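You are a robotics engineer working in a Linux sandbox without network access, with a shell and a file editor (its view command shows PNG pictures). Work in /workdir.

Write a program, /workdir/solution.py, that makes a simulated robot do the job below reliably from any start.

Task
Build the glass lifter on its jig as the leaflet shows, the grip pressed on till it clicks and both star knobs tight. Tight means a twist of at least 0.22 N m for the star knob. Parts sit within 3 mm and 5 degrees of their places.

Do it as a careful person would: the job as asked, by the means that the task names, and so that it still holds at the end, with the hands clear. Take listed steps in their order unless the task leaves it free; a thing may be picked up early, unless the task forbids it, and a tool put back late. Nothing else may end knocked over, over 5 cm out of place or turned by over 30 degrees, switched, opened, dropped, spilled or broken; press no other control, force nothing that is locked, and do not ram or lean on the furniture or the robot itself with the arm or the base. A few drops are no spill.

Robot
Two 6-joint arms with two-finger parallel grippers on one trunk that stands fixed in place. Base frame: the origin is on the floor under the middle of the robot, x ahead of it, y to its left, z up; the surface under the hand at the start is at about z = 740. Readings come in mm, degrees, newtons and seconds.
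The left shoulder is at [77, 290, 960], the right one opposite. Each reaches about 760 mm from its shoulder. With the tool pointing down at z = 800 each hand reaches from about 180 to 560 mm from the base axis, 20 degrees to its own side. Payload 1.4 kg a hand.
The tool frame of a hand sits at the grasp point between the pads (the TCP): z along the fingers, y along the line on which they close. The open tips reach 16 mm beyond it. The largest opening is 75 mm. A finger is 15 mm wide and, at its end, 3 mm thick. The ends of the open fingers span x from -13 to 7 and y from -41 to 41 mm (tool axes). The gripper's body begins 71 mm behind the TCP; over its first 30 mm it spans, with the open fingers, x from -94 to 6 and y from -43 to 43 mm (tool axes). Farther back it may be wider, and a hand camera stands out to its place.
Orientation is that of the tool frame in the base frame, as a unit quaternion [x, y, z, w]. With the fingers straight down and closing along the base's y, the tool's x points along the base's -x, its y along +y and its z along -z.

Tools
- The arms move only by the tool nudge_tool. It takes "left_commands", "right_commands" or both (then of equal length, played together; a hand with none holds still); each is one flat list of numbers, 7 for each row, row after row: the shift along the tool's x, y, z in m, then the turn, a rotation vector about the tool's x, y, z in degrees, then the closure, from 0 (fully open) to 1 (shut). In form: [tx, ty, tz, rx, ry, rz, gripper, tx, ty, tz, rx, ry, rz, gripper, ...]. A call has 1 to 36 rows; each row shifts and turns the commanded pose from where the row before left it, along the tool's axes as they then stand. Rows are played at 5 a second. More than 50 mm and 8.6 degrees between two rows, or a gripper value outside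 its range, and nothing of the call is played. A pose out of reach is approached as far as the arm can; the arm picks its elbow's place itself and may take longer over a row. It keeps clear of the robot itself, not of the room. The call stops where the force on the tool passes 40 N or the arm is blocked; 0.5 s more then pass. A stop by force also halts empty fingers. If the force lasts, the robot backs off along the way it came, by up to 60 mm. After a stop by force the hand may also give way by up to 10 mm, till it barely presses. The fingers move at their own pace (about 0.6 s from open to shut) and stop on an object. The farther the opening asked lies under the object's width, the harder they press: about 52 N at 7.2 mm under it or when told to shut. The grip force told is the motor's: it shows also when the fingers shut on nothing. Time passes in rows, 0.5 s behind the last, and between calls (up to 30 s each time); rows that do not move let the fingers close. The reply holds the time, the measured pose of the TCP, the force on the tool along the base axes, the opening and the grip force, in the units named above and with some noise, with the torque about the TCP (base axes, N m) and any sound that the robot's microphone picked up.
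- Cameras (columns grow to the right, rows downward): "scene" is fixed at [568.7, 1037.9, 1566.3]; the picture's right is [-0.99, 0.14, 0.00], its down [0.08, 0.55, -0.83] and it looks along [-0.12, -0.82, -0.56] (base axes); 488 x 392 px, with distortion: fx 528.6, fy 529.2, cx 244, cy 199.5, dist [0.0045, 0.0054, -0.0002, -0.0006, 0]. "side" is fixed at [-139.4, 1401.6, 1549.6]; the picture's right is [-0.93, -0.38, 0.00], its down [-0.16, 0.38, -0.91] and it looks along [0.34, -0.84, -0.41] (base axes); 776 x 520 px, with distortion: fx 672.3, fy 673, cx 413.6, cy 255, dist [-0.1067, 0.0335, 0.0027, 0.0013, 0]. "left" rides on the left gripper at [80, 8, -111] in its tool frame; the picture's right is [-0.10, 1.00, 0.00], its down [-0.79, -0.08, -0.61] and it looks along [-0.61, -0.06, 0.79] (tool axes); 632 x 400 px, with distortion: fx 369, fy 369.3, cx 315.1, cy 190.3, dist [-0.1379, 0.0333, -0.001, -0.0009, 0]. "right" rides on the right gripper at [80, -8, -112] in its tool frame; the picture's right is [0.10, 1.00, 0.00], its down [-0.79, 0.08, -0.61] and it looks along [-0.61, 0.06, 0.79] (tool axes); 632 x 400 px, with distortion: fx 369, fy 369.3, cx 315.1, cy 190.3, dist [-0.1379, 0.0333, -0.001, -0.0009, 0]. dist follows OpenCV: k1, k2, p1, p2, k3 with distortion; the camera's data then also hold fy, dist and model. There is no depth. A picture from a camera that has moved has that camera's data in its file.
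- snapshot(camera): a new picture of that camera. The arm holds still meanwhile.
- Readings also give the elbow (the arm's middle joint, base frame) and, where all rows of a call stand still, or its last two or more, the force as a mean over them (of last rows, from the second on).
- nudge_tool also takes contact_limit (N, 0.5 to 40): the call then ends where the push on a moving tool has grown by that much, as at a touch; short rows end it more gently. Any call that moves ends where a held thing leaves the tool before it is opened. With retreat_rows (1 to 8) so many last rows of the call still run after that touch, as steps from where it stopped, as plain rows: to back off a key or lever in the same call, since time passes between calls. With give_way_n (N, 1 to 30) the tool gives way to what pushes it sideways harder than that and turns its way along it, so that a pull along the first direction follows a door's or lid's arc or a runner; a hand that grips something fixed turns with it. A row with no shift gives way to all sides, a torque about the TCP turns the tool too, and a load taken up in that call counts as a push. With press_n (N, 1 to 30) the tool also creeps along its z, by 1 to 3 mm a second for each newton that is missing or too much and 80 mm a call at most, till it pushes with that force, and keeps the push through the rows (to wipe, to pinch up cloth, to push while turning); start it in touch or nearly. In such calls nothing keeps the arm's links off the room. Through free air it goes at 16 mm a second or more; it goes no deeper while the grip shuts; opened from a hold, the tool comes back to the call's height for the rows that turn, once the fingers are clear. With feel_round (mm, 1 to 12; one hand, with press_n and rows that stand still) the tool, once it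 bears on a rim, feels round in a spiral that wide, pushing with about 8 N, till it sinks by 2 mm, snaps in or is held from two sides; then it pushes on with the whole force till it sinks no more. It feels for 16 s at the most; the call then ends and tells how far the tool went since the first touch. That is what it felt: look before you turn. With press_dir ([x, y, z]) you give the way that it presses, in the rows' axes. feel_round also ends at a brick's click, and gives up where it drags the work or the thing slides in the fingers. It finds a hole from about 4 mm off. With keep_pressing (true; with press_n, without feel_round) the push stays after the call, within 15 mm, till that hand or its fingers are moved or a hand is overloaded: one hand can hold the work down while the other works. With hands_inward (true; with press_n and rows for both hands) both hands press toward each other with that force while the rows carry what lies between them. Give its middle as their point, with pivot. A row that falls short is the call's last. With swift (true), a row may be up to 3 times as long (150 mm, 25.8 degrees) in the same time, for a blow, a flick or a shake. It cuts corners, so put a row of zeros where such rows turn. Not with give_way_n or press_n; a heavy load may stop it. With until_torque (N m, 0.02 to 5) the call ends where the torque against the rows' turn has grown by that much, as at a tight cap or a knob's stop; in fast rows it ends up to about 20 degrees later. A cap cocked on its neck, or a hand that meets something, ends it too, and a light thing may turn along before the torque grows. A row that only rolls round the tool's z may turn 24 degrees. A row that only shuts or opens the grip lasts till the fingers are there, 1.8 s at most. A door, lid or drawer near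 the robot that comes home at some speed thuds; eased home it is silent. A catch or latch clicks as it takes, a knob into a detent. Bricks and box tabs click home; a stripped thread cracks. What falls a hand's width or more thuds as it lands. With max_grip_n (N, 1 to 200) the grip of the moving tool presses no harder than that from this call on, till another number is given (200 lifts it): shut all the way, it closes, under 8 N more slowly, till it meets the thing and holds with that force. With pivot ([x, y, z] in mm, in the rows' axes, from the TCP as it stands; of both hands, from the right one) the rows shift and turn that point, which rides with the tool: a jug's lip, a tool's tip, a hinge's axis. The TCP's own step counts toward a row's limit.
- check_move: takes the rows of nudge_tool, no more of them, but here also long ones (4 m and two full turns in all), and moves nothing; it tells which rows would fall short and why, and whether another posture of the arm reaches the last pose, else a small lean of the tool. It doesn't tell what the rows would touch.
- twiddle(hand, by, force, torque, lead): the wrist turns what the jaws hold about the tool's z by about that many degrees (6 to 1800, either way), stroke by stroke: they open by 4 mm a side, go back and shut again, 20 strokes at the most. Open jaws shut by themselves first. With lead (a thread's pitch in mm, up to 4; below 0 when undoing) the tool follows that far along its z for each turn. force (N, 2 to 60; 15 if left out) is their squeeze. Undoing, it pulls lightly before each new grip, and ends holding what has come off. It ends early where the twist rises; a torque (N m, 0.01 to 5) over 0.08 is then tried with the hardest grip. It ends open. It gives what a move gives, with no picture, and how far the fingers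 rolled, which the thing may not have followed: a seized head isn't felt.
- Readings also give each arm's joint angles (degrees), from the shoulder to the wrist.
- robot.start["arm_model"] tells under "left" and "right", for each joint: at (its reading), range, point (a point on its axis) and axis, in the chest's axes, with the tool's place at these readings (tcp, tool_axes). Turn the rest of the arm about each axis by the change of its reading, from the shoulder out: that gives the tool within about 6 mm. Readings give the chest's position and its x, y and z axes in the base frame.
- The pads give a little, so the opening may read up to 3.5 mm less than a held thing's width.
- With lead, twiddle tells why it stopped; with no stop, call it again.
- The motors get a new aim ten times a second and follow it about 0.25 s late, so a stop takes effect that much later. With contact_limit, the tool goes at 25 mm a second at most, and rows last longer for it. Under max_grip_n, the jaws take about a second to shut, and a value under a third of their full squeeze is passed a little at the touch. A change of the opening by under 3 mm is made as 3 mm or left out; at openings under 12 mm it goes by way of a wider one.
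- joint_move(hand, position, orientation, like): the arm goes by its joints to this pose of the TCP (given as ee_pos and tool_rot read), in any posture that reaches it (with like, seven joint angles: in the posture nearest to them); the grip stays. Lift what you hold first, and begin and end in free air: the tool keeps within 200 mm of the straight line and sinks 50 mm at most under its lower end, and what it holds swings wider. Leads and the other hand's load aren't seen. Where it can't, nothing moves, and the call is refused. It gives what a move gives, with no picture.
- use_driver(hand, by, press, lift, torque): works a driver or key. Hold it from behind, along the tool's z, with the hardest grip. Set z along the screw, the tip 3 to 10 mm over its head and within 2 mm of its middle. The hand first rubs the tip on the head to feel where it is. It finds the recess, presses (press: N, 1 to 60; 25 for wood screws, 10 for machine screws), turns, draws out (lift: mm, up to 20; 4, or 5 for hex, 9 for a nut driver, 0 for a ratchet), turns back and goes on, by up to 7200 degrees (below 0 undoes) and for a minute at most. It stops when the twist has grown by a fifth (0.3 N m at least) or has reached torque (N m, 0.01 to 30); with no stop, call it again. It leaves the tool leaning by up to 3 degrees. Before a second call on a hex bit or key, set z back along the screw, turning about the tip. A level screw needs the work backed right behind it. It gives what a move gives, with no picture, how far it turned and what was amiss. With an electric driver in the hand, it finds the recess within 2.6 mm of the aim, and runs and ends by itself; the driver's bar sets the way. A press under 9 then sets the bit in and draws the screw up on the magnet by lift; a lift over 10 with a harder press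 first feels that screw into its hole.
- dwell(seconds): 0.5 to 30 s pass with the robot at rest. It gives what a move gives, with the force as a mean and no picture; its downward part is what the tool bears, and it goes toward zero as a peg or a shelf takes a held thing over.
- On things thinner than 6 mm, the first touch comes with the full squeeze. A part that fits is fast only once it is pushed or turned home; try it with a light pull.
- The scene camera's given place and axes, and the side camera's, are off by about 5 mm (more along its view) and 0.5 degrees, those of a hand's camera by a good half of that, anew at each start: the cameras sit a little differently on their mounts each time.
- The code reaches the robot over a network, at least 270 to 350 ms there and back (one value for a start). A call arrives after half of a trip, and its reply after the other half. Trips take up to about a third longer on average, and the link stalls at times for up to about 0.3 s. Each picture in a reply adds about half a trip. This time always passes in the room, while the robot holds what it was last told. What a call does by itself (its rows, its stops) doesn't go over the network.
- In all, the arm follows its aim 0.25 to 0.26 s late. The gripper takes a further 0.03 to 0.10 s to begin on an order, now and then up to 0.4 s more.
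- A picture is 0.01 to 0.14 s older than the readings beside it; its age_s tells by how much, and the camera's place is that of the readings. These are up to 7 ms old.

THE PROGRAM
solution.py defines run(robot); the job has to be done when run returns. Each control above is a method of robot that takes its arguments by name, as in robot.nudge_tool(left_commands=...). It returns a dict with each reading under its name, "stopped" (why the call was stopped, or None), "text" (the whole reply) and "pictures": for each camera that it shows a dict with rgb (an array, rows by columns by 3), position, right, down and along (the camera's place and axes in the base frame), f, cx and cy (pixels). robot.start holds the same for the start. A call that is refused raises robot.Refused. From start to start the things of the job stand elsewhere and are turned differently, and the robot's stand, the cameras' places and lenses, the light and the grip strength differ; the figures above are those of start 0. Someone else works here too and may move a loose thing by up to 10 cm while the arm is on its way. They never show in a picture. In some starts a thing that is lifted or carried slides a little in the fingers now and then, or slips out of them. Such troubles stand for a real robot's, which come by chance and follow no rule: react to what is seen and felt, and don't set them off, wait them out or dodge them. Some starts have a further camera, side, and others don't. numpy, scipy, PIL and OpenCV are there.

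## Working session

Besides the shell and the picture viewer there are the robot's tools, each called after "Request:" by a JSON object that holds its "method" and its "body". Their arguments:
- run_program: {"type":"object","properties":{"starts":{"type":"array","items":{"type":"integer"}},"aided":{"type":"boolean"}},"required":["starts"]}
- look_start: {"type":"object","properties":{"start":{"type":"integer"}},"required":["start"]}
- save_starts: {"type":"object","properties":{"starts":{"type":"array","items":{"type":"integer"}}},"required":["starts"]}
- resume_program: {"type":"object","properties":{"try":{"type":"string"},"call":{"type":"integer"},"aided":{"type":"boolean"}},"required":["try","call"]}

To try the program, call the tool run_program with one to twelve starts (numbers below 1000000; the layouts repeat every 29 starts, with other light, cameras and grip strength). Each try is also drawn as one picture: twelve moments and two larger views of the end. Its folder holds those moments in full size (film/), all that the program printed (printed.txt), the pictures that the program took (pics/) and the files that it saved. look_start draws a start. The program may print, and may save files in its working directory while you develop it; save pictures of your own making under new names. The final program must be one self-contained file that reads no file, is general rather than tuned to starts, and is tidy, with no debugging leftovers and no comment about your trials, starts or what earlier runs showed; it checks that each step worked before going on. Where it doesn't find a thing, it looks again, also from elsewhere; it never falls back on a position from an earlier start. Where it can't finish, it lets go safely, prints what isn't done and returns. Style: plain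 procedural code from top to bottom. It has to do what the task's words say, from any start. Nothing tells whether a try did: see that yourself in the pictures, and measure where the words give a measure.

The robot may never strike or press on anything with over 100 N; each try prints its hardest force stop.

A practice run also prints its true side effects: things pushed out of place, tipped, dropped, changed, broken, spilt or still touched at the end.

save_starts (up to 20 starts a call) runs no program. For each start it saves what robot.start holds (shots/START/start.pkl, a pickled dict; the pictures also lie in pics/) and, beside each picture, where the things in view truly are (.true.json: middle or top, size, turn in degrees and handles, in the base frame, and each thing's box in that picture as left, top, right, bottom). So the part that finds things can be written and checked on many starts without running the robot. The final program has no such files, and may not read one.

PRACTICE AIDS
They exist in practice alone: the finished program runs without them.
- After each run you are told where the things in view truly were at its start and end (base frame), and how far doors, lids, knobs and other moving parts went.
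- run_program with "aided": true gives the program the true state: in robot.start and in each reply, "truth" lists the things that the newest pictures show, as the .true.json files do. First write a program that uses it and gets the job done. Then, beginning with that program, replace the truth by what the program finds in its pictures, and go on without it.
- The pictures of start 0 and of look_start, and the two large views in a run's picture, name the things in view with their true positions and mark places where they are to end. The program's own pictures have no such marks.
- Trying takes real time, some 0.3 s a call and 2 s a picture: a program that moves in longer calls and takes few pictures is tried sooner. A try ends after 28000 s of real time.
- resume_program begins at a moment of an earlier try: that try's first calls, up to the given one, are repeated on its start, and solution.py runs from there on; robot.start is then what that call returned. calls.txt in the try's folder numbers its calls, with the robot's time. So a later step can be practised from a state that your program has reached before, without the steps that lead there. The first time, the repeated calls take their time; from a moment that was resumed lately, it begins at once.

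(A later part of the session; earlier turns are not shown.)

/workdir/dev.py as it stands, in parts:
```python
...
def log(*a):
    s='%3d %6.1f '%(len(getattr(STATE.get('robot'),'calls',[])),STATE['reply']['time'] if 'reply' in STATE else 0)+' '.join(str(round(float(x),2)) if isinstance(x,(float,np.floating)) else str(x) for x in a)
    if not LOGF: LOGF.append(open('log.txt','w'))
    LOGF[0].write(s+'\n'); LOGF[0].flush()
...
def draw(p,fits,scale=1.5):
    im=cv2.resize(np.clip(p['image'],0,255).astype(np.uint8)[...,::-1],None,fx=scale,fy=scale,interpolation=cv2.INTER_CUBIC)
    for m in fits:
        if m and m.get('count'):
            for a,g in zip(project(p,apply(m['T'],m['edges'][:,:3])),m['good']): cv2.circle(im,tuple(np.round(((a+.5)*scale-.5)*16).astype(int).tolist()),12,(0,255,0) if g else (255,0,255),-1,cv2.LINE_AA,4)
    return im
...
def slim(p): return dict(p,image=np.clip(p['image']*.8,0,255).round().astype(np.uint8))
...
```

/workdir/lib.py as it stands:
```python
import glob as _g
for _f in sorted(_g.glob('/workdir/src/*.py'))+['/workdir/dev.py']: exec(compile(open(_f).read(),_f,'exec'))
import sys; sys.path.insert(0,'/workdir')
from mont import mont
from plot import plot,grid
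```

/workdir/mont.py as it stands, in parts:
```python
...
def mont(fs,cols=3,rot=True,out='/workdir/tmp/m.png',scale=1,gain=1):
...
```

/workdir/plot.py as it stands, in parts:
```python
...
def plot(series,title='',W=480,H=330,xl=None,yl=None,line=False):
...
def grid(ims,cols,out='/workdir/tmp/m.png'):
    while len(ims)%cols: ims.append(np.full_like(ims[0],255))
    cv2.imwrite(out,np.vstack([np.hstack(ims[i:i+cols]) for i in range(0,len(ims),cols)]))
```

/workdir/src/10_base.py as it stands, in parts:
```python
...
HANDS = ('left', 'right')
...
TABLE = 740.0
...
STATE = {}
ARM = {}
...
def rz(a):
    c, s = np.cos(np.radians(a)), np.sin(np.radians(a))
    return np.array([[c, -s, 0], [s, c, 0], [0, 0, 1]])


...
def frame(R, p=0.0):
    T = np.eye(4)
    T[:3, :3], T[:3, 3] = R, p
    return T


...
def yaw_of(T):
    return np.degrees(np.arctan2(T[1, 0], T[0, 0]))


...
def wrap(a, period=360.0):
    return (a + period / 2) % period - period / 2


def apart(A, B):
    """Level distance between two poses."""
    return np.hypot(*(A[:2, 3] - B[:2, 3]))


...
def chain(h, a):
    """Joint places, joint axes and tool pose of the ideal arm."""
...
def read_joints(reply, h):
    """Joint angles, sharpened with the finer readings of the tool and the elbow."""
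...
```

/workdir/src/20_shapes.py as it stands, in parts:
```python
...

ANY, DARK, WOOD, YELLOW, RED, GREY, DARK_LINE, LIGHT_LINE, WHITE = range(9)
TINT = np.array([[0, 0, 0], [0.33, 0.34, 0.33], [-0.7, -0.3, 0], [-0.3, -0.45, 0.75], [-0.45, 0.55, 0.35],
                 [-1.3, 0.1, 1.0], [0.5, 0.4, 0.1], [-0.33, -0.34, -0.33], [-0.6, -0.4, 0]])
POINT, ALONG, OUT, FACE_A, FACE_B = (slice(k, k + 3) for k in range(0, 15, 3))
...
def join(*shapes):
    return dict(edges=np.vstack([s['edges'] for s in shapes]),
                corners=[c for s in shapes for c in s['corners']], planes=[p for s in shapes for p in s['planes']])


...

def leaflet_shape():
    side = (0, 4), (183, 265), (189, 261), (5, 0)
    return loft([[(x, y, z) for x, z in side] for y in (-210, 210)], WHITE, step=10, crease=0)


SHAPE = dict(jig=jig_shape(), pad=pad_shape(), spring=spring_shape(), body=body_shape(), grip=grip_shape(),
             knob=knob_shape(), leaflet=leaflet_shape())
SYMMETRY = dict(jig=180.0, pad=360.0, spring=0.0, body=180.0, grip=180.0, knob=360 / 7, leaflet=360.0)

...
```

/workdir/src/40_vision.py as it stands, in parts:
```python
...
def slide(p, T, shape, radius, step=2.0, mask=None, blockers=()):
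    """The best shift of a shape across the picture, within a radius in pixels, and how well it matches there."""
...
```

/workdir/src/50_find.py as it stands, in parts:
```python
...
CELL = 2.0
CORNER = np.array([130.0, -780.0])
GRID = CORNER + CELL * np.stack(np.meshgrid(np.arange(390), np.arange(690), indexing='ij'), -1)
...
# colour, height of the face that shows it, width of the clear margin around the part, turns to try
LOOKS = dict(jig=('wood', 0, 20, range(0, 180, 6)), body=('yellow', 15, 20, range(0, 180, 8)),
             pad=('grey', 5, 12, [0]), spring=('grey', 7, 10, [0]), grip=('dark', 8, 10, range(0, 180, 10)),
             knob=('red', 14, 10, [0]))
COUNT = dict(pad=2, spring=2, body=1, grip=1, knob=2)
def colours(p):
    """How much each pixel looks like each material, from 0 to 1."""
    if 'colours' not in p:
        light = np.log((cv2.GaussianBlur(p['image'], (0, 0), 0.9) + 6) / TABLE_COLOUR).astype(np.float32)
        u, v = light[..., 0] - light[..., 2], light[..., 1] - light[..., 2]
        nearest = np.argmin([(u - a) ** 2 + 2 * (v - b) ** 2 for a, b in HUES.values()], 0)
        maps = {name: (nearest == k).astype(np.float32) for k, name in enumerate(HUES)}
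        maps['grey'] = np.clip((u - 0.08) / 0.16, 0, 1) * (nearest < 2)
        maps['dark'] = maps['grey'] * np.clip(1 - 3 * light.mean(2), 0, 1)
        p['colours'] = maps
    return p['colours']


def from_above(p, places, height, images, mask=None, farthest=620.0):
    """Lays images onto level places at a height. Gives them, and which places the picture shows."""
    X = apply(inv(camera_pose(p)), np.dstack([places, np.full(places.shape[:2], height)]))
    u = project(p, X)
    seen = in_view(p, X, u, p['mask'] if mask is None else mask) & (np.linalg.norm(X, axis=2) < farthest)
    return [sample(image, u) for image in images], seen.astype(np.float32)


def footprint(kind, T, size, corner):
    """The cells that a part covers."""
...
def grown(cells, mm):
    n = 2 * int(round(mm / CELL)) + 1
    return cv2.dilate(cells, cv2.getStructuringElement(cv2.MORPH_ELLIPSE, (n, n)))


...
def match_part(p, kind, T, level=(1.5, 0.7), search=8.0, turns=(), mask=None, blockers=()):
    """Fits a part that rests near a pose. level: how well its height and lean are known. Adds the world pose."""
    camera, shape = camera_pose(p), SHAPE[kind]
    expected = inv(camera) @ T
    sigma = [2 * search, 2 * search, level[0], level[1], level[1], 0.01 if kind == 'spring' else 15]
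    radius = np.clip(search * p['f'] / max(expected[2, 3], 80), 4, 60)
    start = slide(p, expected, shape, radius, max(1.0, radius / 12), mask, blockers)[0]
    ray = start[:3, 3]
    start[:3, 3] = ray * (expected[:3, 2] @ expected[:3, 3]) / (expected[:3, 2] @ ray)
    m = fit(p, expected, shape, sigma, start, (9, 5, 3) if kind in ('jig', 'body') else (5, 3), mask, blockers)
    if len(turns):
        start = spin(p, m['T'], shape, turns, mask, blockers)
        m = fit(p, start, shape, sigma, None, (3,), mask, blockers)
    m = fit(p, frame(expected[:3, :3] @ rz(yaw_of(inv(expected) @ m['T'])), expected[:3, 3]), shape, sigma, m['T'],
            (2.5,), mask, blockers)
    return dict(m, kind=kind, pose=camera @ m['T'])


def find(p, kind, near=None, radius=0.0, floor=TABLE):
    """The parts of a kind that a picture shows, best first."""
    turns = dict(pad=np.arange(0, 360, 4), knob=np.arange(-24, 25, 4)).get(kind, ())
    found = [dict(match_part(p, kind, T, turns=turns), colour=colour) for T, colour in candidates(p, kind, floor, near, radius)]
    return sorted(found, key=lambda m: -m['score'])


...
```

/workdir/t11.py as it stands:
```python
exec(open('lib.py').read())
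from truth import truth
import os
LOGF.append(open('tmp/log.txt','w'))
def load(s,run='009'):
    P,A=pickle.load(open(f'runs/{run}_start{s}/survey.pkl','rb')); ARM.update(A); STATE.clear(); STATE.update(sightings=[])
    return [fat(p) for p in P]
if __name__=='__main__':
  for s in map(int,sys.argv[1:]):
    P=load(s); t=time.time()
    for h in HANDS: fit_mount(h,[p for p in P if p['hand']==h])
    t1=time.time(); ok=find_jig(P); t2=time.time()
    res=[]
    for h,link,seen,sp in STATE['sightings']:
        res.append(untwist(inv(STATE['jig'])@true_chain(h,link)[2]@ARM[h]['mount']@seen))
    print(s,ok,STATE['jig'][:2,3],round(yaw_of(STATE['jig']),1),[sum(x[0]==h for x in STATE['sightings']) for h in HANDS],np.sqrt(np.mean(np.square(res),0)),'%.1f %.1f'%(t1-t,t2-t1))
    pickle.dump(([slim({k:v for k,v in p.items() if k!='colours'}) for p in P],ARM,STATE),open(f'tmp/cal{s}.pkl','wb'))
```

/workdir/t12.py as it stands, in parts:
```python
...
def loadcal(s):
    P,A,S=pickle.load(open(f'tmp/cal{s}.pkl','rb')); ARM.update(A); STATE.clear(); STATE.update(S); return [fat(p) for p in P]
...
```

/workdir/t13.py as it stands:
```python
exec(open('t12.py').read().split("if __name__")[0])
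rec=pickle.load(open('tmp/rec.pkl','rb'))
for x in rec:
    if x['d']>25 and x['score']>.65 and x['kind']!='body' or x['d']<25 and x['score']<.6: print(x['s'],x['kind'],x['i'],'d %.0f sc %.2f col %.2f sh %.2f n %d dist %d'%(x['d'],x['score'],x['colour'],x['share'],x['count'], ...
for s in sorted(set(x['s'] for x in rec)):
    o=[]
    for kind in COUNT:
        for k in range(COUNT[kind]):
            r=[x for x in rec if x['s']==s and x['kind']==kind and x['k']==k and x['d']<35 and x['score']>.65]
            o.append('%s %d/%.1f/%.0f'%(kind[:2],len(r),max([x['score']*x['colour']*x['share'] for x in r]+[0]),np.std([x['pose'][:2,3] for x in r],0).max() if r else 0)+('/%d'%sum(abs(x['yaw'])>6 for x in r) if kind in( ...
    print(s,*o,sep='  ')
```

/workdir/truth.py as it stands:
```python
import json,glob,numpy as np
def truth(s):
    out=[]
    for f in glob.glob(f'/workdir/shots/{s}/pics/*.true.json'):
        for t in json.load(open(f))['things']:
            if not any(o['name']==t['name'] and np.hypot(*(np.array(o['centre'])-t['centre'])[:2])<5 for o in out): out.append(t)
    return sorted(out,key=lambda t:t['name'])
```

```bash
cd /workdir && python - <<'E'
a=open('t11.py').read().split("if __name__")[0]; b=open('t12.py').read().split('\n',1)[1].split("if __name__")[0]
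open('lib2.py','w').write(a+b)
for f in ('t12.py','t13.py'):
    s=open(f).read().split('\n',1)[1]; open(f,'w').write("exec(open('lib2.py').read())\n"+s)
E
python t13.py
```

```text
0 spring 5 d 12 sc 0.53 col 1.09 sh 1.00 n 48 dist 525 [ 583. -125.  740.]
0 spring 6 d 8 sc 0.58 col 1.15 sh 1.00 n 56 dist 474 [ 579. -122.  740.]
0 spring 7 d 9 sc 0.50 col 1.02 sh 1.00 n 47 dist 553 [ 579. -123.  740.]
0 grip 1 d 442 sc 0.68 col 0.58 sh 0.86 n 59 dist 427 [ 246. -194.  740.]
1 body 1 d 13 sc 0.36 col 0.80 sh 0.95 n 163 dist 417 [276.  15. 740.]
1 grip 13 d 168 sc 0.77 col 0.41 sh 0.56 n 44 dist 504 [ 656. -117.  740.]
1 grip 13 d 372 sc 0.66 col 0.45 sh 0.41 n 27 dist 431 [ 156. -118.  740.]
1 knob 6 d 313 sc 0.70 col 0.40 sh 1.00 n 68 dist 608 [831.  64. 739.]
2 spring 12 d 113 sc 0.74 col 0.59 sh 0.29 n 19 dist 477 [612. -23. 740.]
2 grip 13 d 577 sc 0.90 col 0.50 sh 0.48 n 43 dist 434 [ 150. -142.  740.]
2 knob 12 d 315 sc 0.67 col 0.47 sh 1.00 n 64 dist 595 [ 822. -204.  739.]
3 spring 4 d 58 sc 0.66 col 0.77 sh 0.41 n 25 dist 519 [685. 296. 740.]
3 body 0 d 11 sc 0.38 col 0.72 sh 0.79 n 128 dist 390 [347.  21. 741.]
9 grip 7 d 481 sc 0.89 col 0.48 sh 0.46 n 41 dist 436 [149.  43. 740.]
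9 grip 13 d 7 sc 0.58 col 1.23 sh 0.95 n 56 dist 356 [ 477. -306.  739.]
12 body 7 d 8 sc 0.25 col 0.53 sh 0.72 n 89 dist 414 [288.  12. 740.]
16 pad 0 d 25 sc 0.97 col 1.33 sh 1.00 n 205 dist 516 [398. 345. 741.]
16 pad 2 d 28 sc 0.88 col 1.30 sh 1.00 n 186 dist 372 [396. 346. 740.]
16 pad 3 d 27 sc 0.86 col 1.35 sh 1.00 n 180 dist 368 [397. 345. 741.]
16 spring 3 d 26 sc 0.74 col 1.32 sh 1.00 n 72 dist 467 [469. 194. 740.]
16 spring 6 d 390 sc 0.67 col 0.62 sh 0.39 n 23 dist 603 [ 662. -221.  740.]
16 spring 12 d 25 sc 0.82 col 1.26 sh 1.00 n 76 dist 548 [470. 197. 740.]
16 grip 1 d 552 sc 0.75 col 0.42 sh 0.57 n 39 dist 359 [ 220. -410.  740.]
16 grip 1 d 557 sc 0.73 col 0.63 sh 0.53 n 40 dist 355 [ 221. -467.  740.]
16 grip 10 d 156 sc 0.72 col 0.86 sh 0.87 n 63 dist 584 [ 754. -223.  740.]
16 knob 2 d 30 sc 0.82 col 0.88 sh 0.76 n 51 dist 444 [618. 267. 740.]
16 knob 3 d 26 sc 0.97 col 1.31 sh 1.00 n 84 dist 484 [621. 265. 740.]
16 knob 6 d 25 sc 0.94 col 1.25 sh 1.00 n 82 dist 466 [622. 265. 740.]
18 spring 8 d 136 sc 0.68 col 0.70 sh 0.31 n 19 dist 475 [ 669. -305.  740.]
18 grip 9 d 26 sc 1.00 col 1.46 sh 1.00 n 101 dist 513 [ 715. -437.  740.]
0  pa 6/1.3/1/0  pa 5/1.2/1/1  sp 7/1.2/2  sp 4/0.8/2  bo 0/0.0/0/0  gr 6/1.4/1/0  kn 5/1.2/1  kn 3/1.1/1
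1  pa 4/1.1/2/0  pa 4/1.4/2/1  sp 1/1.0/0  sp 3/0.9/2  bo 5/0.8/11/1  gr 9/1.5/2/0  kn 8/1.2/1  kn 2/1.0/2
2  pa 5/0.8/3/1  pa 2/1.3/2/0  sp 9/1.3/2  sp 3/0.9/2  bo 7/0.7/1/0  gr 1/0.6/0/0  kn 5/1.1/1  kn 6/1.2/2
3  pa 4/1.3/2/0  pa 4/1.3/1/0  sp 3/1.2/3  sp 2/1.1/0  bo 3/0.6/4/0  gr 7/1.4/2/0  kn 6/1.3/2  kn 5/1.3/2
6  pa 8/1.3/2/1  pa 2/1.3/1/0  sp 3/1.2/3  sp 7/1.0/2  bo 4/0.7/3/0  gr 4/1.4/1/0  kn 4/1.1/2  kn 4/1.1/2
7  pa 5/1.3/1/0  pa 5/1.3/2/0  sp 8/1.3/2  sp 5/1.3/2  bo 2/0.4/1/0  gr 6/1.4/2/0  kn 4/1.3/2  kn 1/0.8/0
9  pa 6/1.3/1/0  pa 2/1.3/2/0  sp 5/1.3/1  sp 2/0.9/4  bo 6/0.8/1/0  gr 5/1.2/3/0  kn 2/0.7/1  kn 4/1.3/3
12  pa 3/0.9/1/0  pa 3/1.3/2/0  sp 4/1.2/1  sp 2/0.8/1  bo 3/0.4/1/0  gr 4/1.5/2/0  kn 4/1.3/2  kn 6/1.2/2
14  pa 6/1.3/1/1  pa 4/0.9/1/1  sp 5/1.1/2  sp 6/1.2/2  bo 6/0.8/1/0  gr 3/1.5/2/0  kn 5/1.3/1  kn 4/1.2/2
16  pa 4/1.3/1/0  pa 5/1.2/1/0  sp 7/1.1/1  sp 3/0.8/1  bo 3/0.7/1/0  gr 2/1.0/2/0  kn 4/1.3/2  kn 3/1.2/2
17  pa 3/1.3/2/0  pa 4/1.3/1/0  sp 5/1.1/2  sp 5/1.3/2  bo 4/0.9/1/0  gr 6/1.4/2/0  kn 5/1.2/2  kn 5/1.2/2
18  pa 5/1.2/1/1  pa 3/1.2/1/0  sp 7/1.1/2  sp 7/1.2/1  bo 4/0.4/1/0  gr 3/1.5/3/0  kn 4/1.1/2  kn 4/1.3/2
```

```bash
cd /workdir && cat > t14.py <<'E'
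exec(open('lib2.py').read())
ims=[]
for s,i in ((0,0),(1,1),(12,7)):
    P=loadcal(s); p=P[i]; c=colours(p)
    ims.append(draw(p,find(p,'body'),.8))
    im=sum(c[k][...,None]*np.array(col) for k,col in dict(table=(120,60,0),grey=(100,100,100),wood=(80,140,200),yellow=(0,255,255),red=(0,0,255)).items())
    ims.append(cv2.resize(np.clip(im,0,255).astype(np.uint8),None,fx=.8,fy=.8))
mont(ims,2)
E
python t14.py
```

```text
(no output)
```

View /workdir/tmp/m.png

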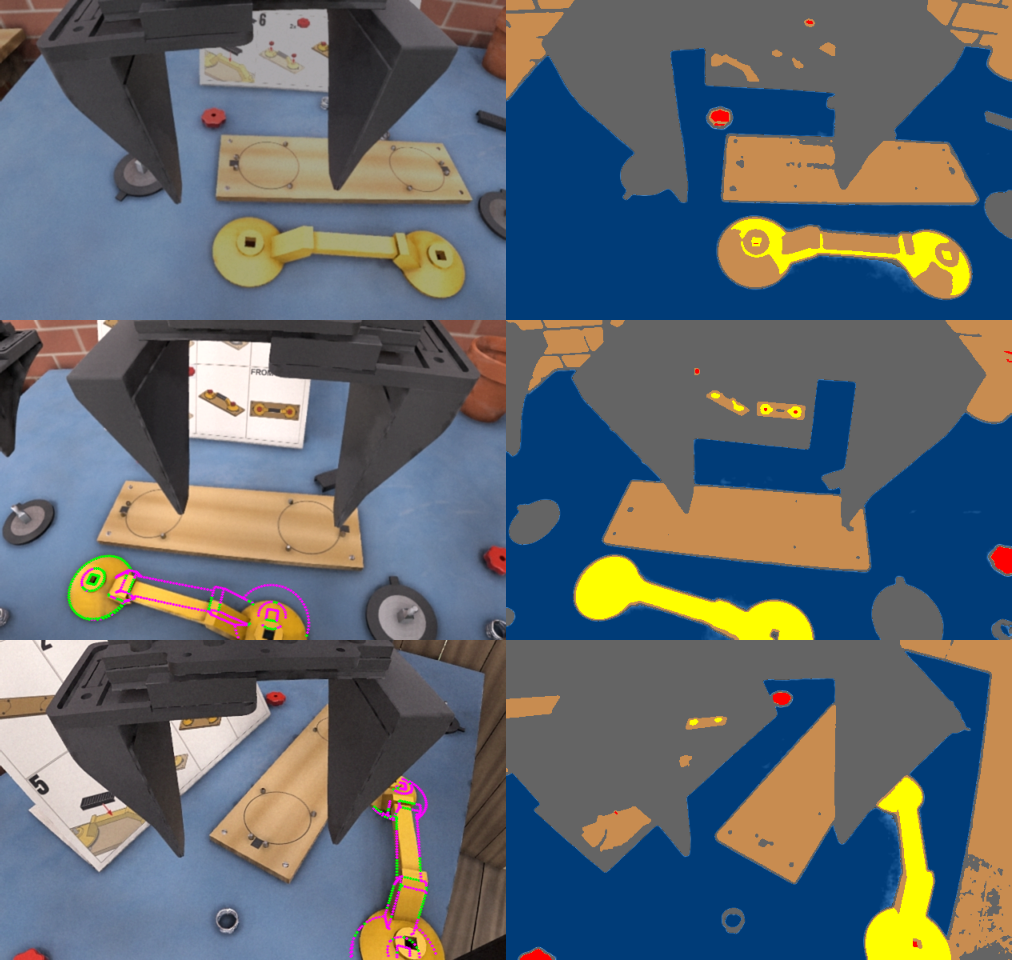

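```bash
cd /workdir && python - <<'E'
s=open('/workdir/src/50_find.py').read()
s=s.replace("""LOOKS = dict(jig=('wood', 0, 20, range(0, 180, 6)), body=('yellow', 15, 20, range(0, 180, 8)),
             pad=('grey', 5, 12, [0]), spring=('grey', 7, 10, [0]), grip=('dark', 8, 10, range(0, 180, 10)),
             knob=('red', 14, 10, [0]))""","""LOOKS = dict(jig=('warm', 0, 20, range(0, 180, 6)), body=('warm', 15, 14, range(0, 180, 6)),
             pad=('grey', 5, 12, [0]), spring=('grey', 7, 10, [0]), grip=('dark', 8, 10, range(0, 180, 10)),
             knob=('red', 14, 10, [0]), leaflet=('white', 2, 20, range(-40, 41, 4)))""")
s=s.replace("""        p['colours'] = maps""","""        maps['warm'] = maps['wood'] + maps['yellow']
        maps['white'] = (1 - maps['table']) * np.clip(1 + 3 * light.mean(2), 0, 1)
        p['colours'] = maps""")
s=s.replace("""    start = slide(p, expected, shape, radius, max(1.0, radius / 12), mask, blockers)[0]
""","""    swings = (-5, -2.5, 0, 2.5, 5) if kind in ('body', 'grip', 'leaflet') and search > 5 else (0,)
    start = max((slide(p, expected @ frame(rz(a)), shape, radius, max(1.0, radius / 12), mask, blockers)
                 for a in swings), key=lambda tried: tried[1])[0]
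""").replace("(9, 5, 3) if kind in ('jig', 'body')","(9, 5, 3) if kind in ('jig', 'body', 'leaflet')")
open('/workdir/src/50_find.py','w').write(s)
E
cat > t14.py <<'E'
exec(open('lib2.py').read())
ims=[]
for s in (0,1,2,9,12,16):
    P=loadcal(s); 
    print(s,[(t['centre'],t['yaw']) for t in truth(s) if t['name']=='leaflet'],STATE['jig'][:2,3])
    for i,p in enumerate(P):
        F=find(p,'leaflet')
        for m in F[:1]:
            if m['score']>.3: print('   ',i,m['pose'][:3,3].round(),round(yaw_of(m['pose'])),'sc %.2f col %.2f sh %.2f'%(m['score'],m['colour'],m['share']),m['count'])
        if i in (6,12) and s in (1,9,12): ims.append(draw(p,F,.8))
mont(ims,2)
E
python t14.py
```

```text
0 [] [504.75 -37.67]
    0 [450. -30. 740.] -1 sc 0.55 col 0.59 sh 0.54 44
    4 [711.  96. 738.] -2 sc 0.65 col 0.41 sh 0.53 51
    5 [448. -47. 740.] -1 sc 0.67 col 0.58 sh 0.28 28
    6 [709.  26. 740.] -3 sc 0.51 col 0.53 sh 0.44 33
    7 [448. -45. 740.] -1 sc 0.71 col 0.51 sh 0.21 22
    10 [394. -13. 740.] 3 sc 0.34 col 0.40 sh 0.25 13
    12 [445. -54. 739.] -1 sc 0.31 col 0.65 sh 0.59 27
1 [([690.0, 65.0, 873.0], -94.0)] [406.85 -26.82]
    0 [593.  76. 740.] -3 sc 0.88 col 0.55 sh 0.33 43
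    1 [351. -11. 740.] 1 sc 0.52 col 0.68 sh 0.53 41
    3 [593.  68. 740.] -3 sc 0.87 col 0.50 sh 0.31 40
    4 [594.  78. 739.] -3 sc 0.87 col 0.71 sh 0.46 59
    5 [591.   5. 740.] -2 sc 0.52 col 0.69 sh 0.40 31
    6 [599. 192. 738.] -3 sc 0.93 col 0.42 sh 0.28 38
    7 [593.  76. 740.] -3 sc 0.96 col 0.50 sh 0.36 52
    10 [575.  77. 740.] 2 sc 0.65 col 0.40 sh 0.36 35
    11 [595.  81. 740.] -3 sc 0.80 col 0.66 sh 0.43 51
    12 [590.  79. 741.] -3 sc 0.84 col 0.62 sh 0.55 70
    13 [590.  -3. 740.] -3 sc 0.76 col 0.48 sh 0.30 34
2 [([691.0, -219.0, 873.0], -92.0)] [ 402.6  -186.48]
    0 [ 347. -201.  740.] -1 sc 0.77 col 0.59 sh 0.40 46
    1 [ 346. -192.  740.] 0 sc 0.50 col 0.67 sh 0.55 41
    5 [ 594. -232.  740.] -2 sc 0.84 col 0.49 sh 0.33 41
    6 [ 589. -225.  741.] -3 sc 0.71 col 0.46 sh 0.44 46
    9 [ 593. -217.  740.] -3 sc 0.80 col 0.56 sh 0.30 36
    10 [ 590. -225.  740.] -2 sc 0.74 col 0.66 sh 0.54 59
    11 [ 595. -155.  740.] -3 sc 0.49 col 0.52 sh 0.30 22
    12 [ 592. -223.  738.] -2 sc 1.00 col 0.42 sh 0.30 45
9 [([611.0, -128.0, 873.0], -91.0)] [404.36 -75.36]
    0 [ 513. -121.  741.] 0 sc 0.80 col 0.46 sh 0.37 44
    1 [ 516. -150.  740.] 0 sc 0.73 col 0.60 sh 0.25 27
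    4 [ 515. -121.  740.] 1 sc 0.86 col 0.60 sh 0.29 37
    5 [ 518. -126.  740.] 1 sc 0.77 col 0.72 sh 0.29 34
    6 [ 512. -122.  742.] 0 sc 0.78 col 0.85 sh 0.57 67
    7 [513. -30. 740.] 0 sc 0.68 col 0.61 sh 0.27 28
    10 [ 512. -125.  740.] 0 sc 0.80 col 0.60 sh 0.37 45
    11 [515. -40. 740.] 0 sc 0.60 col 0.73 sh 0.39 35
    12 [281. -84. 739.] 6 sc 0.41 col 0.46 sh 0.18 11
    13 [ 515. -119.  742.] 0 sc 0.92 col 0.67 sh 0.44 61
12 [([697.0, 23.0, 873.0], -91.0)] [451.91 -87.13]
    0 [600. 131. 740.] -1 sc 1.00 col 0.44 sh 0.18 27
    3 [599.   5. 740.] -1 sc 0.78 col 0.42 sh 0.30 35
    4 [599.  32. 738.] -1 sc 0.68 col 0.74 sh 0.57 58
    5 [601.  41. 740.] -1 sc 0.71 col 0.45 sh 0.32 34
    6 [599.  66. 739.] -1 sc 0.77 col 0.47 sh 0.35 40
    7 [598.  12. 740.] -1 sc 0.92 col 0.53 sh 0.36 49
    10 [594.  16. 740.] -1 sc 0.91 col 0.44 sh 0.30 41
    11 [598.  19. 741.] -1 sc 0.71 col 0.61 sh 0.45 48
16 [] [483.06 -77.19]
    0 [429. -93. 740.] 1 sc 0.59 col 0.45 sh 0.46 40
    6 [425. -90. 742.] 0 sc 0.50 col 0.71 sh 0.63 47
```

View /workdir/tmp/m.png

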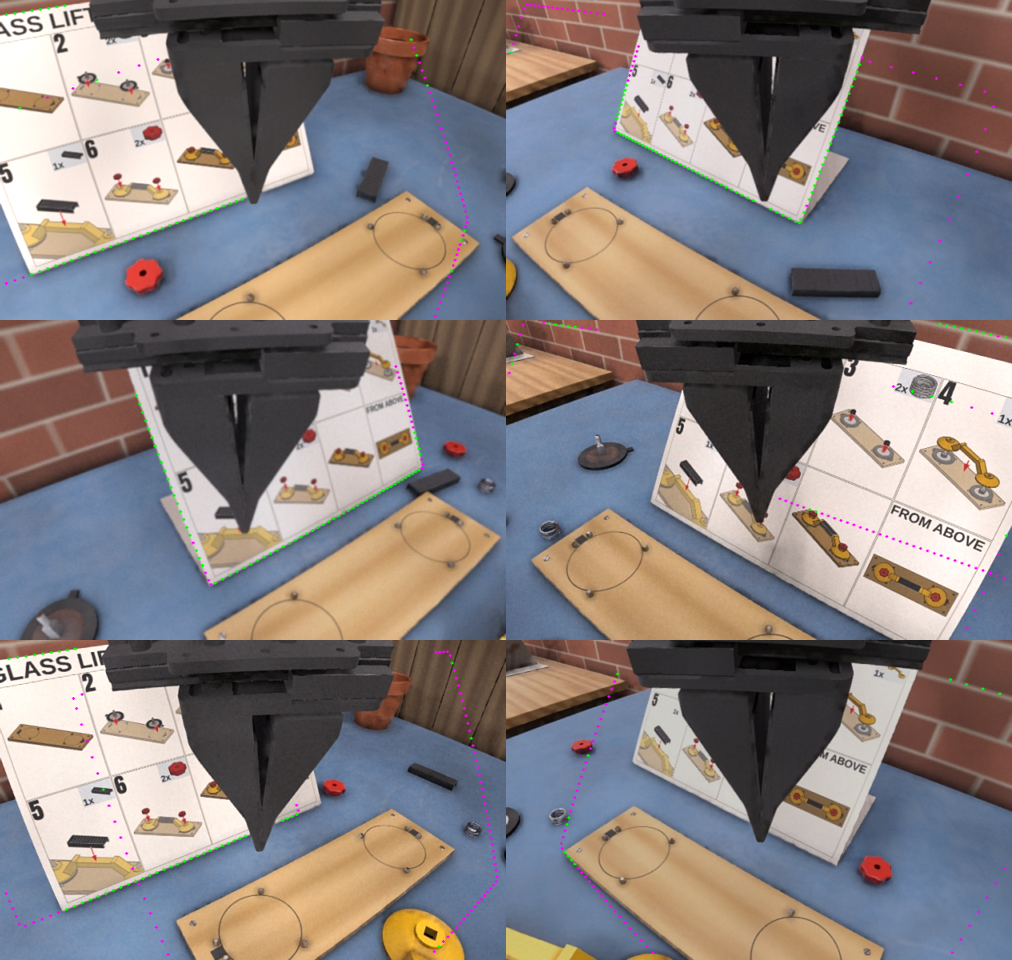

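```bash
cd /workdir && python - <<'E'
s=open('/workdir/src/50_find.py').read()
s=s.replace(", leaflet=('white', 2, 20, range(-40, 41, 4)))",")").replace("('body', 'grip', 'leaflet')","('body', 'grip')").replace("('jig', 'body', 'leaflet')","('jig', 'body')")
s=s.replace("maps['white'] = (1 - maps['table']) * np.clip(1 + 3 * light.mean(2), 0, 1)","maps['white'] = ((nearest == 1) & (light.mean(2) > 0)).astype(np.float32)")
s+='''def evidence(m):
    """How surely a match is the part: above 0.3 is good."""
    return max(0.0, m['score'] - 0.45) / 0.45 * m['colour'] * min(1.0, m['share'] + 0.1)


def take_stock(pictures, kind):
    """The loose parts of a kind that the pictures agree on, surest first."""
    groups = []
    for m in sorted((m for p in pictures for m in find(p, kind)), key=evidence, reverse=True):
        group = next((g for g in groups if apart(g[0]['pose'], m['pose']) < 18), None)
        if group is not None:
            group.append(m)
        elif evidence(m) > 0.3:
            groups.append([m])
    groups.sort(key=lambda g: -sum(map(evidence, g)))
    log('stock', kind, [(g[0]['pose'][:2, 3].round(), round(sum(map(evidence, g)), 1)) for g in groups])  #D
    return [dict(kind=kind, pose=agreed_pose(g), sure=sum(map(evidence, g))) for g in groups]


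def agreed_pose(matches):
    """The level pose that most of the matches share."""
    period = SYMMETRY[matches[0]['kind']] or 360
    weights = np.array([evidence(m) * (m['count'] / m['T'][2, 3]) for m in matches])
    yaws = np.array([yaw_of(m['pose']) for m in matches])
    agree = np.abs(wrap(yaws[:, None] - yaws, period)) < 6
    place = weights @ np.array([m['pose'][:3, 3] for m in matches]) / weights.sum()
    return frame(rz(yaws[(agree @ weights + 0.01 * weights).argmax()]), place)


def map_room(pictures):
    """Maps the bare table, and how high whatever else stands on it may be. The leaflet leans back from its foot."""
    bare, shown, white = (np.zeros(GRID.shape[:2], np.float32) for _ in range(3))
    for p in pictures:
        (table, paper), seen = from_above(p, GRID, TABLE, [colours(p)['table'], colours(p)['white']], farthest=750)
        bare, shown, white = bare + seen * table, shown + seen, white + seen * paper
    bare = cv2.morphologyEx((bare > 0.5).astype(np.uint8), cv2.MORPH_OPEN, np.ones((3, 3), np.uint8))
    for thing in [*STATE['things'], dict(kind='jig', pose=STATE['jig'])]:
        bare |= grown(footprint(thing['kind'], thing['pose'], bare.shape, CORNER), 22)
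    blocked = ((1 - bare) * (shown > 0) * (GRID[..., 0] > STATE['jig'][0, 3] + 40)).astype(np.uint8)
    blocked = cv2.morphologyEx(blocked, cv2.MORPH_OPEN, np.ones((25, 25), np.uint8))
    paper = cv2.morphologyEx(blocked * (white > 0.4 * shown), cv2.MORPH_CLOSE, np.ones((41, 41), np.uint8))
    depth = np.cumsum(blocked, 0) * CELL
    leans = (paper * (depth < 40)).sum(0) > 10
    STATE['bare'] = bare
    STATE['room'] = (TABLE + blocked * np.where(leans, np.minimum(10 + 1.45 * depth, 275), 275)).astype(np.float32)


'''
open('/workdir/src/50_find.py','w').write(s)
s=open('/workdir/src/20_shapes.py').read()
a=s.index('def leaflet_shape'); b=s.index('SHAPE = dict')
s=s[:a]+s[b:]
s=s.replace(", leaflet=leaflet_shape())",")").replace(", leaflet=360.0","").replace("LIGHT_LINE, WHITE = range(9)","LIGHT_LINE = range(8)").replace(", [-0.6, -0.4, 0]])","])")
open('/workdir/src/20_shapes.py','w').write(s)
E
cat > t14.py <<'E'
exec(open('lib2.py').read())
ims=[]
for s in (0,1,2,3,6,7,9,12,14,16,17,18):
    P=loadcal(s); STATE['things']=[]; o=[]
    for kind in COUNT:
        F=take_stock(P,kind); STATE['things']+=F[:COUNT[kind]]; o.append(kind[:2]+' '+' '.join('%.1f'%f['sure'] for f in F))
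    print(s,*o,sep=' | ')
    map_room(P)
    im=np.dstack([STATE['bare']*120,STATE['bare']*60,(STATE['room']-740)*.9]).astype(np.uint8)
    for t in STATE['things']: im[footprint(t['kind'],t['pose'],im.shape[:2],CORNER)>0]=(0,255,255)
    ims.append(im.copy())
    pickle.dump(([slim({k:v for k,v in p.items() if k!='colours'}) for p in P],ARM,STATE),open(f'tmp/cal{s}.pkl','wb'))
mont(ims,3,scale=.6)
E
python t14.py
```

```text
0 | pa 6.2 3.0 | sp 6.4 3.4 | bo 3.3 | gr 6.4 | kn 4.9 3.5
1 | pa 3.8 3.1 | sp 1.7 0.9 | bo 4.8 | gr 10.1 | kn 8.8 1.7
2 | pa 2.8 2.6 | sp 12.0 2.8 | bo 4.3 | gr 0.8 | kn 6.5 5.3
3 | pa 5.3 4.3 | sp 3.7 2.2 | bo 3.8 | gr 7.7 | kn 7.3 5.1
6 | pa 8.3 2.4 | sp 6.4 3.1 | bo 2.2 | gr 3.4 | kn 4.0 3.7
7 | pa 6.5 4.3 | sp 8.9 4.6 | bo 3.9 | gr 7.7 | kn 5.0 0.9
9 | pa 6.5 2.8 | sp 4.9 1.8 | bo 3.2 | gr 3.9 | kn 5.3 1.0
12 | pa 2.2 2.1 | sp 2.9 1.3 | bo 2.7 | gr 6.8 | kn 6.3 5.6
14 | pa 5.6 3.8 | sp 5.7 4.2 | bo 3.3 | gr 5.0 | kn 6.4 5.0
16 | pa 4.6 4.3 | sp 6.1 2.4 | bo 3.2 | gr 2.0 0.5 | kn 4.7 3.8
17 | pa 4.5 3.7 | sp 5.3 4.7 | bo 2.9 | gr 8.2 | kn 5.8 5.4
18 | pa 4.6 3.9 | sp 7.1 6.7 | bo 2.9 | gr 3.9 | kn 5.3 3.8
```

View /workdir/tmp/m.png

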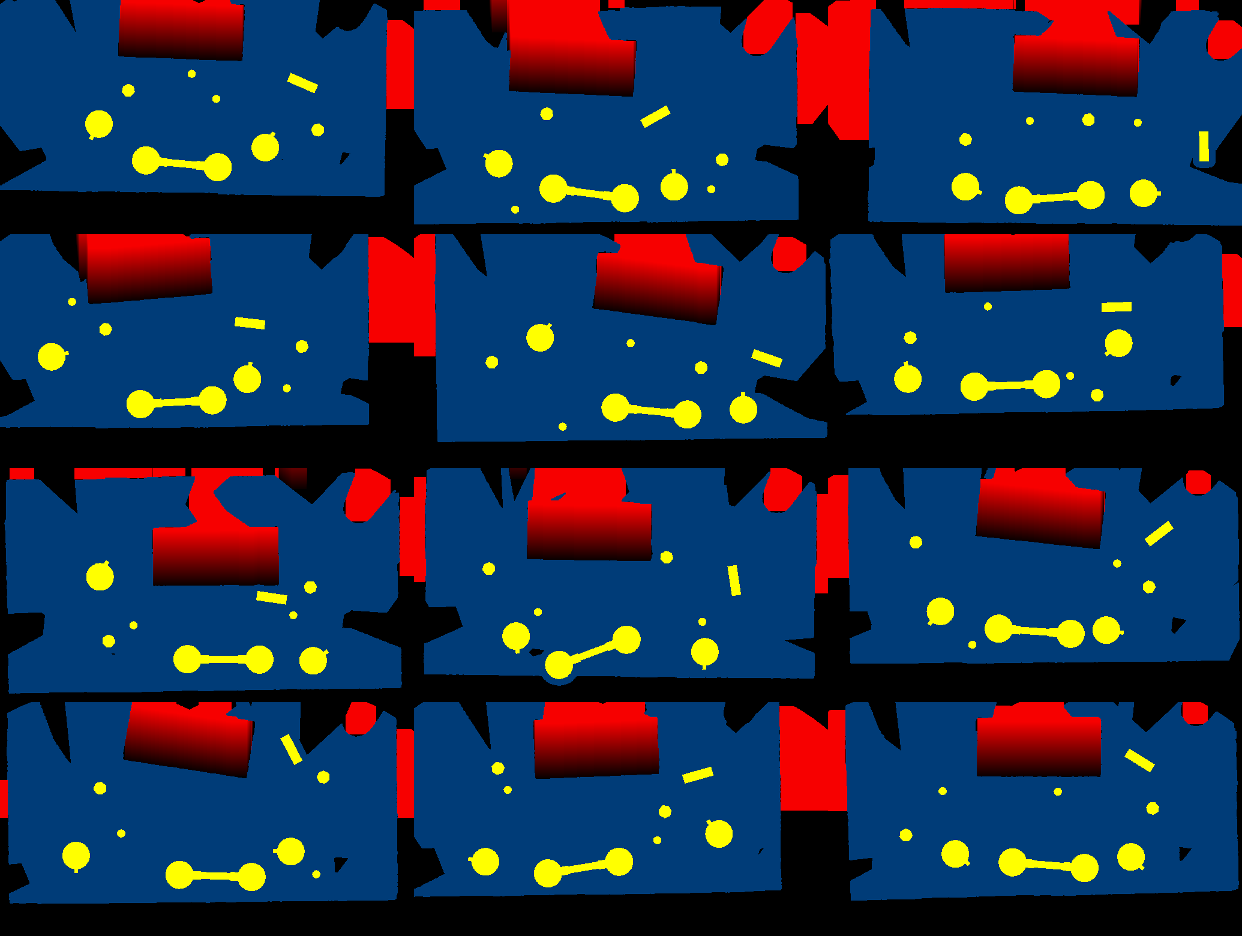

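```bash
cd /workdir && cat > t15.py <<'E'
exec(open('lib2.py').read())
D={j:[] for j in range(6)}
for s in (0,1,2,3,6,7):
    C=pickle.load(open(f'runs/009_start{s}/calls.pkl','rb'))
    for (n,k,r,_),(_,_,_,aims) in zip(C,C[1:]):
        for h in HANDS:
            if aims[h] is None: continue
            q=read_joints(r,h); P,A,T=chain(h,q)
            tau=np.cross(A,T[:3,3]-P)@np.array(r[h+'_force'])/1000+A@np.array(r[h+'_ft_torque'])
            for j in range(6): D[j].append((aims[h][j]-q[j],tau[j]))
ims=[]
for j in range(6):
    d=np.array(D[j]); k=np.polyfit(d[:,0],d[:,1],1); print(j,np.degrees(k[0]),k[1]); ims.append(plot([d.T],str(j),400,260))
grid(ims,3)
print(C[10][2]['text'])
E
python t15.py
```

```text
Traceback (most recent call last):
  File "/workdir/t15.py", line 8, in <module>
    q=read_joints(r,h); P,A,T=chain(h,q)
  File "/workdir/src/10_base.py", line 182, in read_joints
    r = np.array(reply[h + '_joint angles'])[[0, 1, 3, 4, 5, 6]] - [0, 0, 90, 90, 90, 0]
                 ~~~~~^^^^^^^^^^^^^^^^^^^^^
KeyError: 'left_joint angles'
```

View /workdir/tmp/m.png

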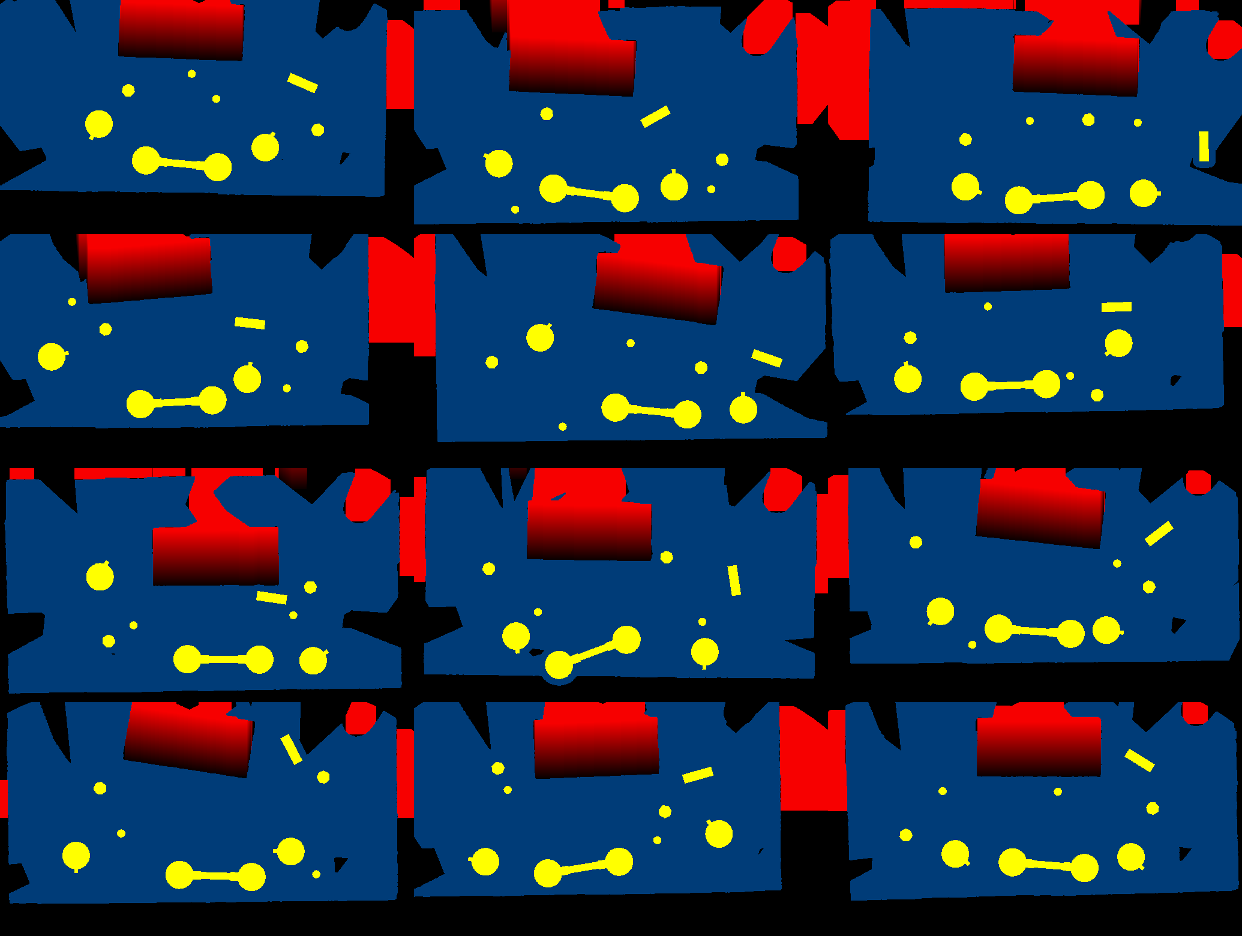

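```bash
cd /workdir && sed -i "s/        for h in HANDS:/        for h in HANDS*(n!='snapshot'):/" t15.py && python t15.py
```

```text
0 1.4292344010892843 0.009615964167440441
1 2.5734321314558506 0.03351890318523691
2 -12.60497213496719 -0.019813861306693128
3 5.6709445510597245 -0.015155481944321175
4 -1.1598228440479157 0.004868291848709505
5 -1.6445478206379072 -0.00162248957503641
taken
```

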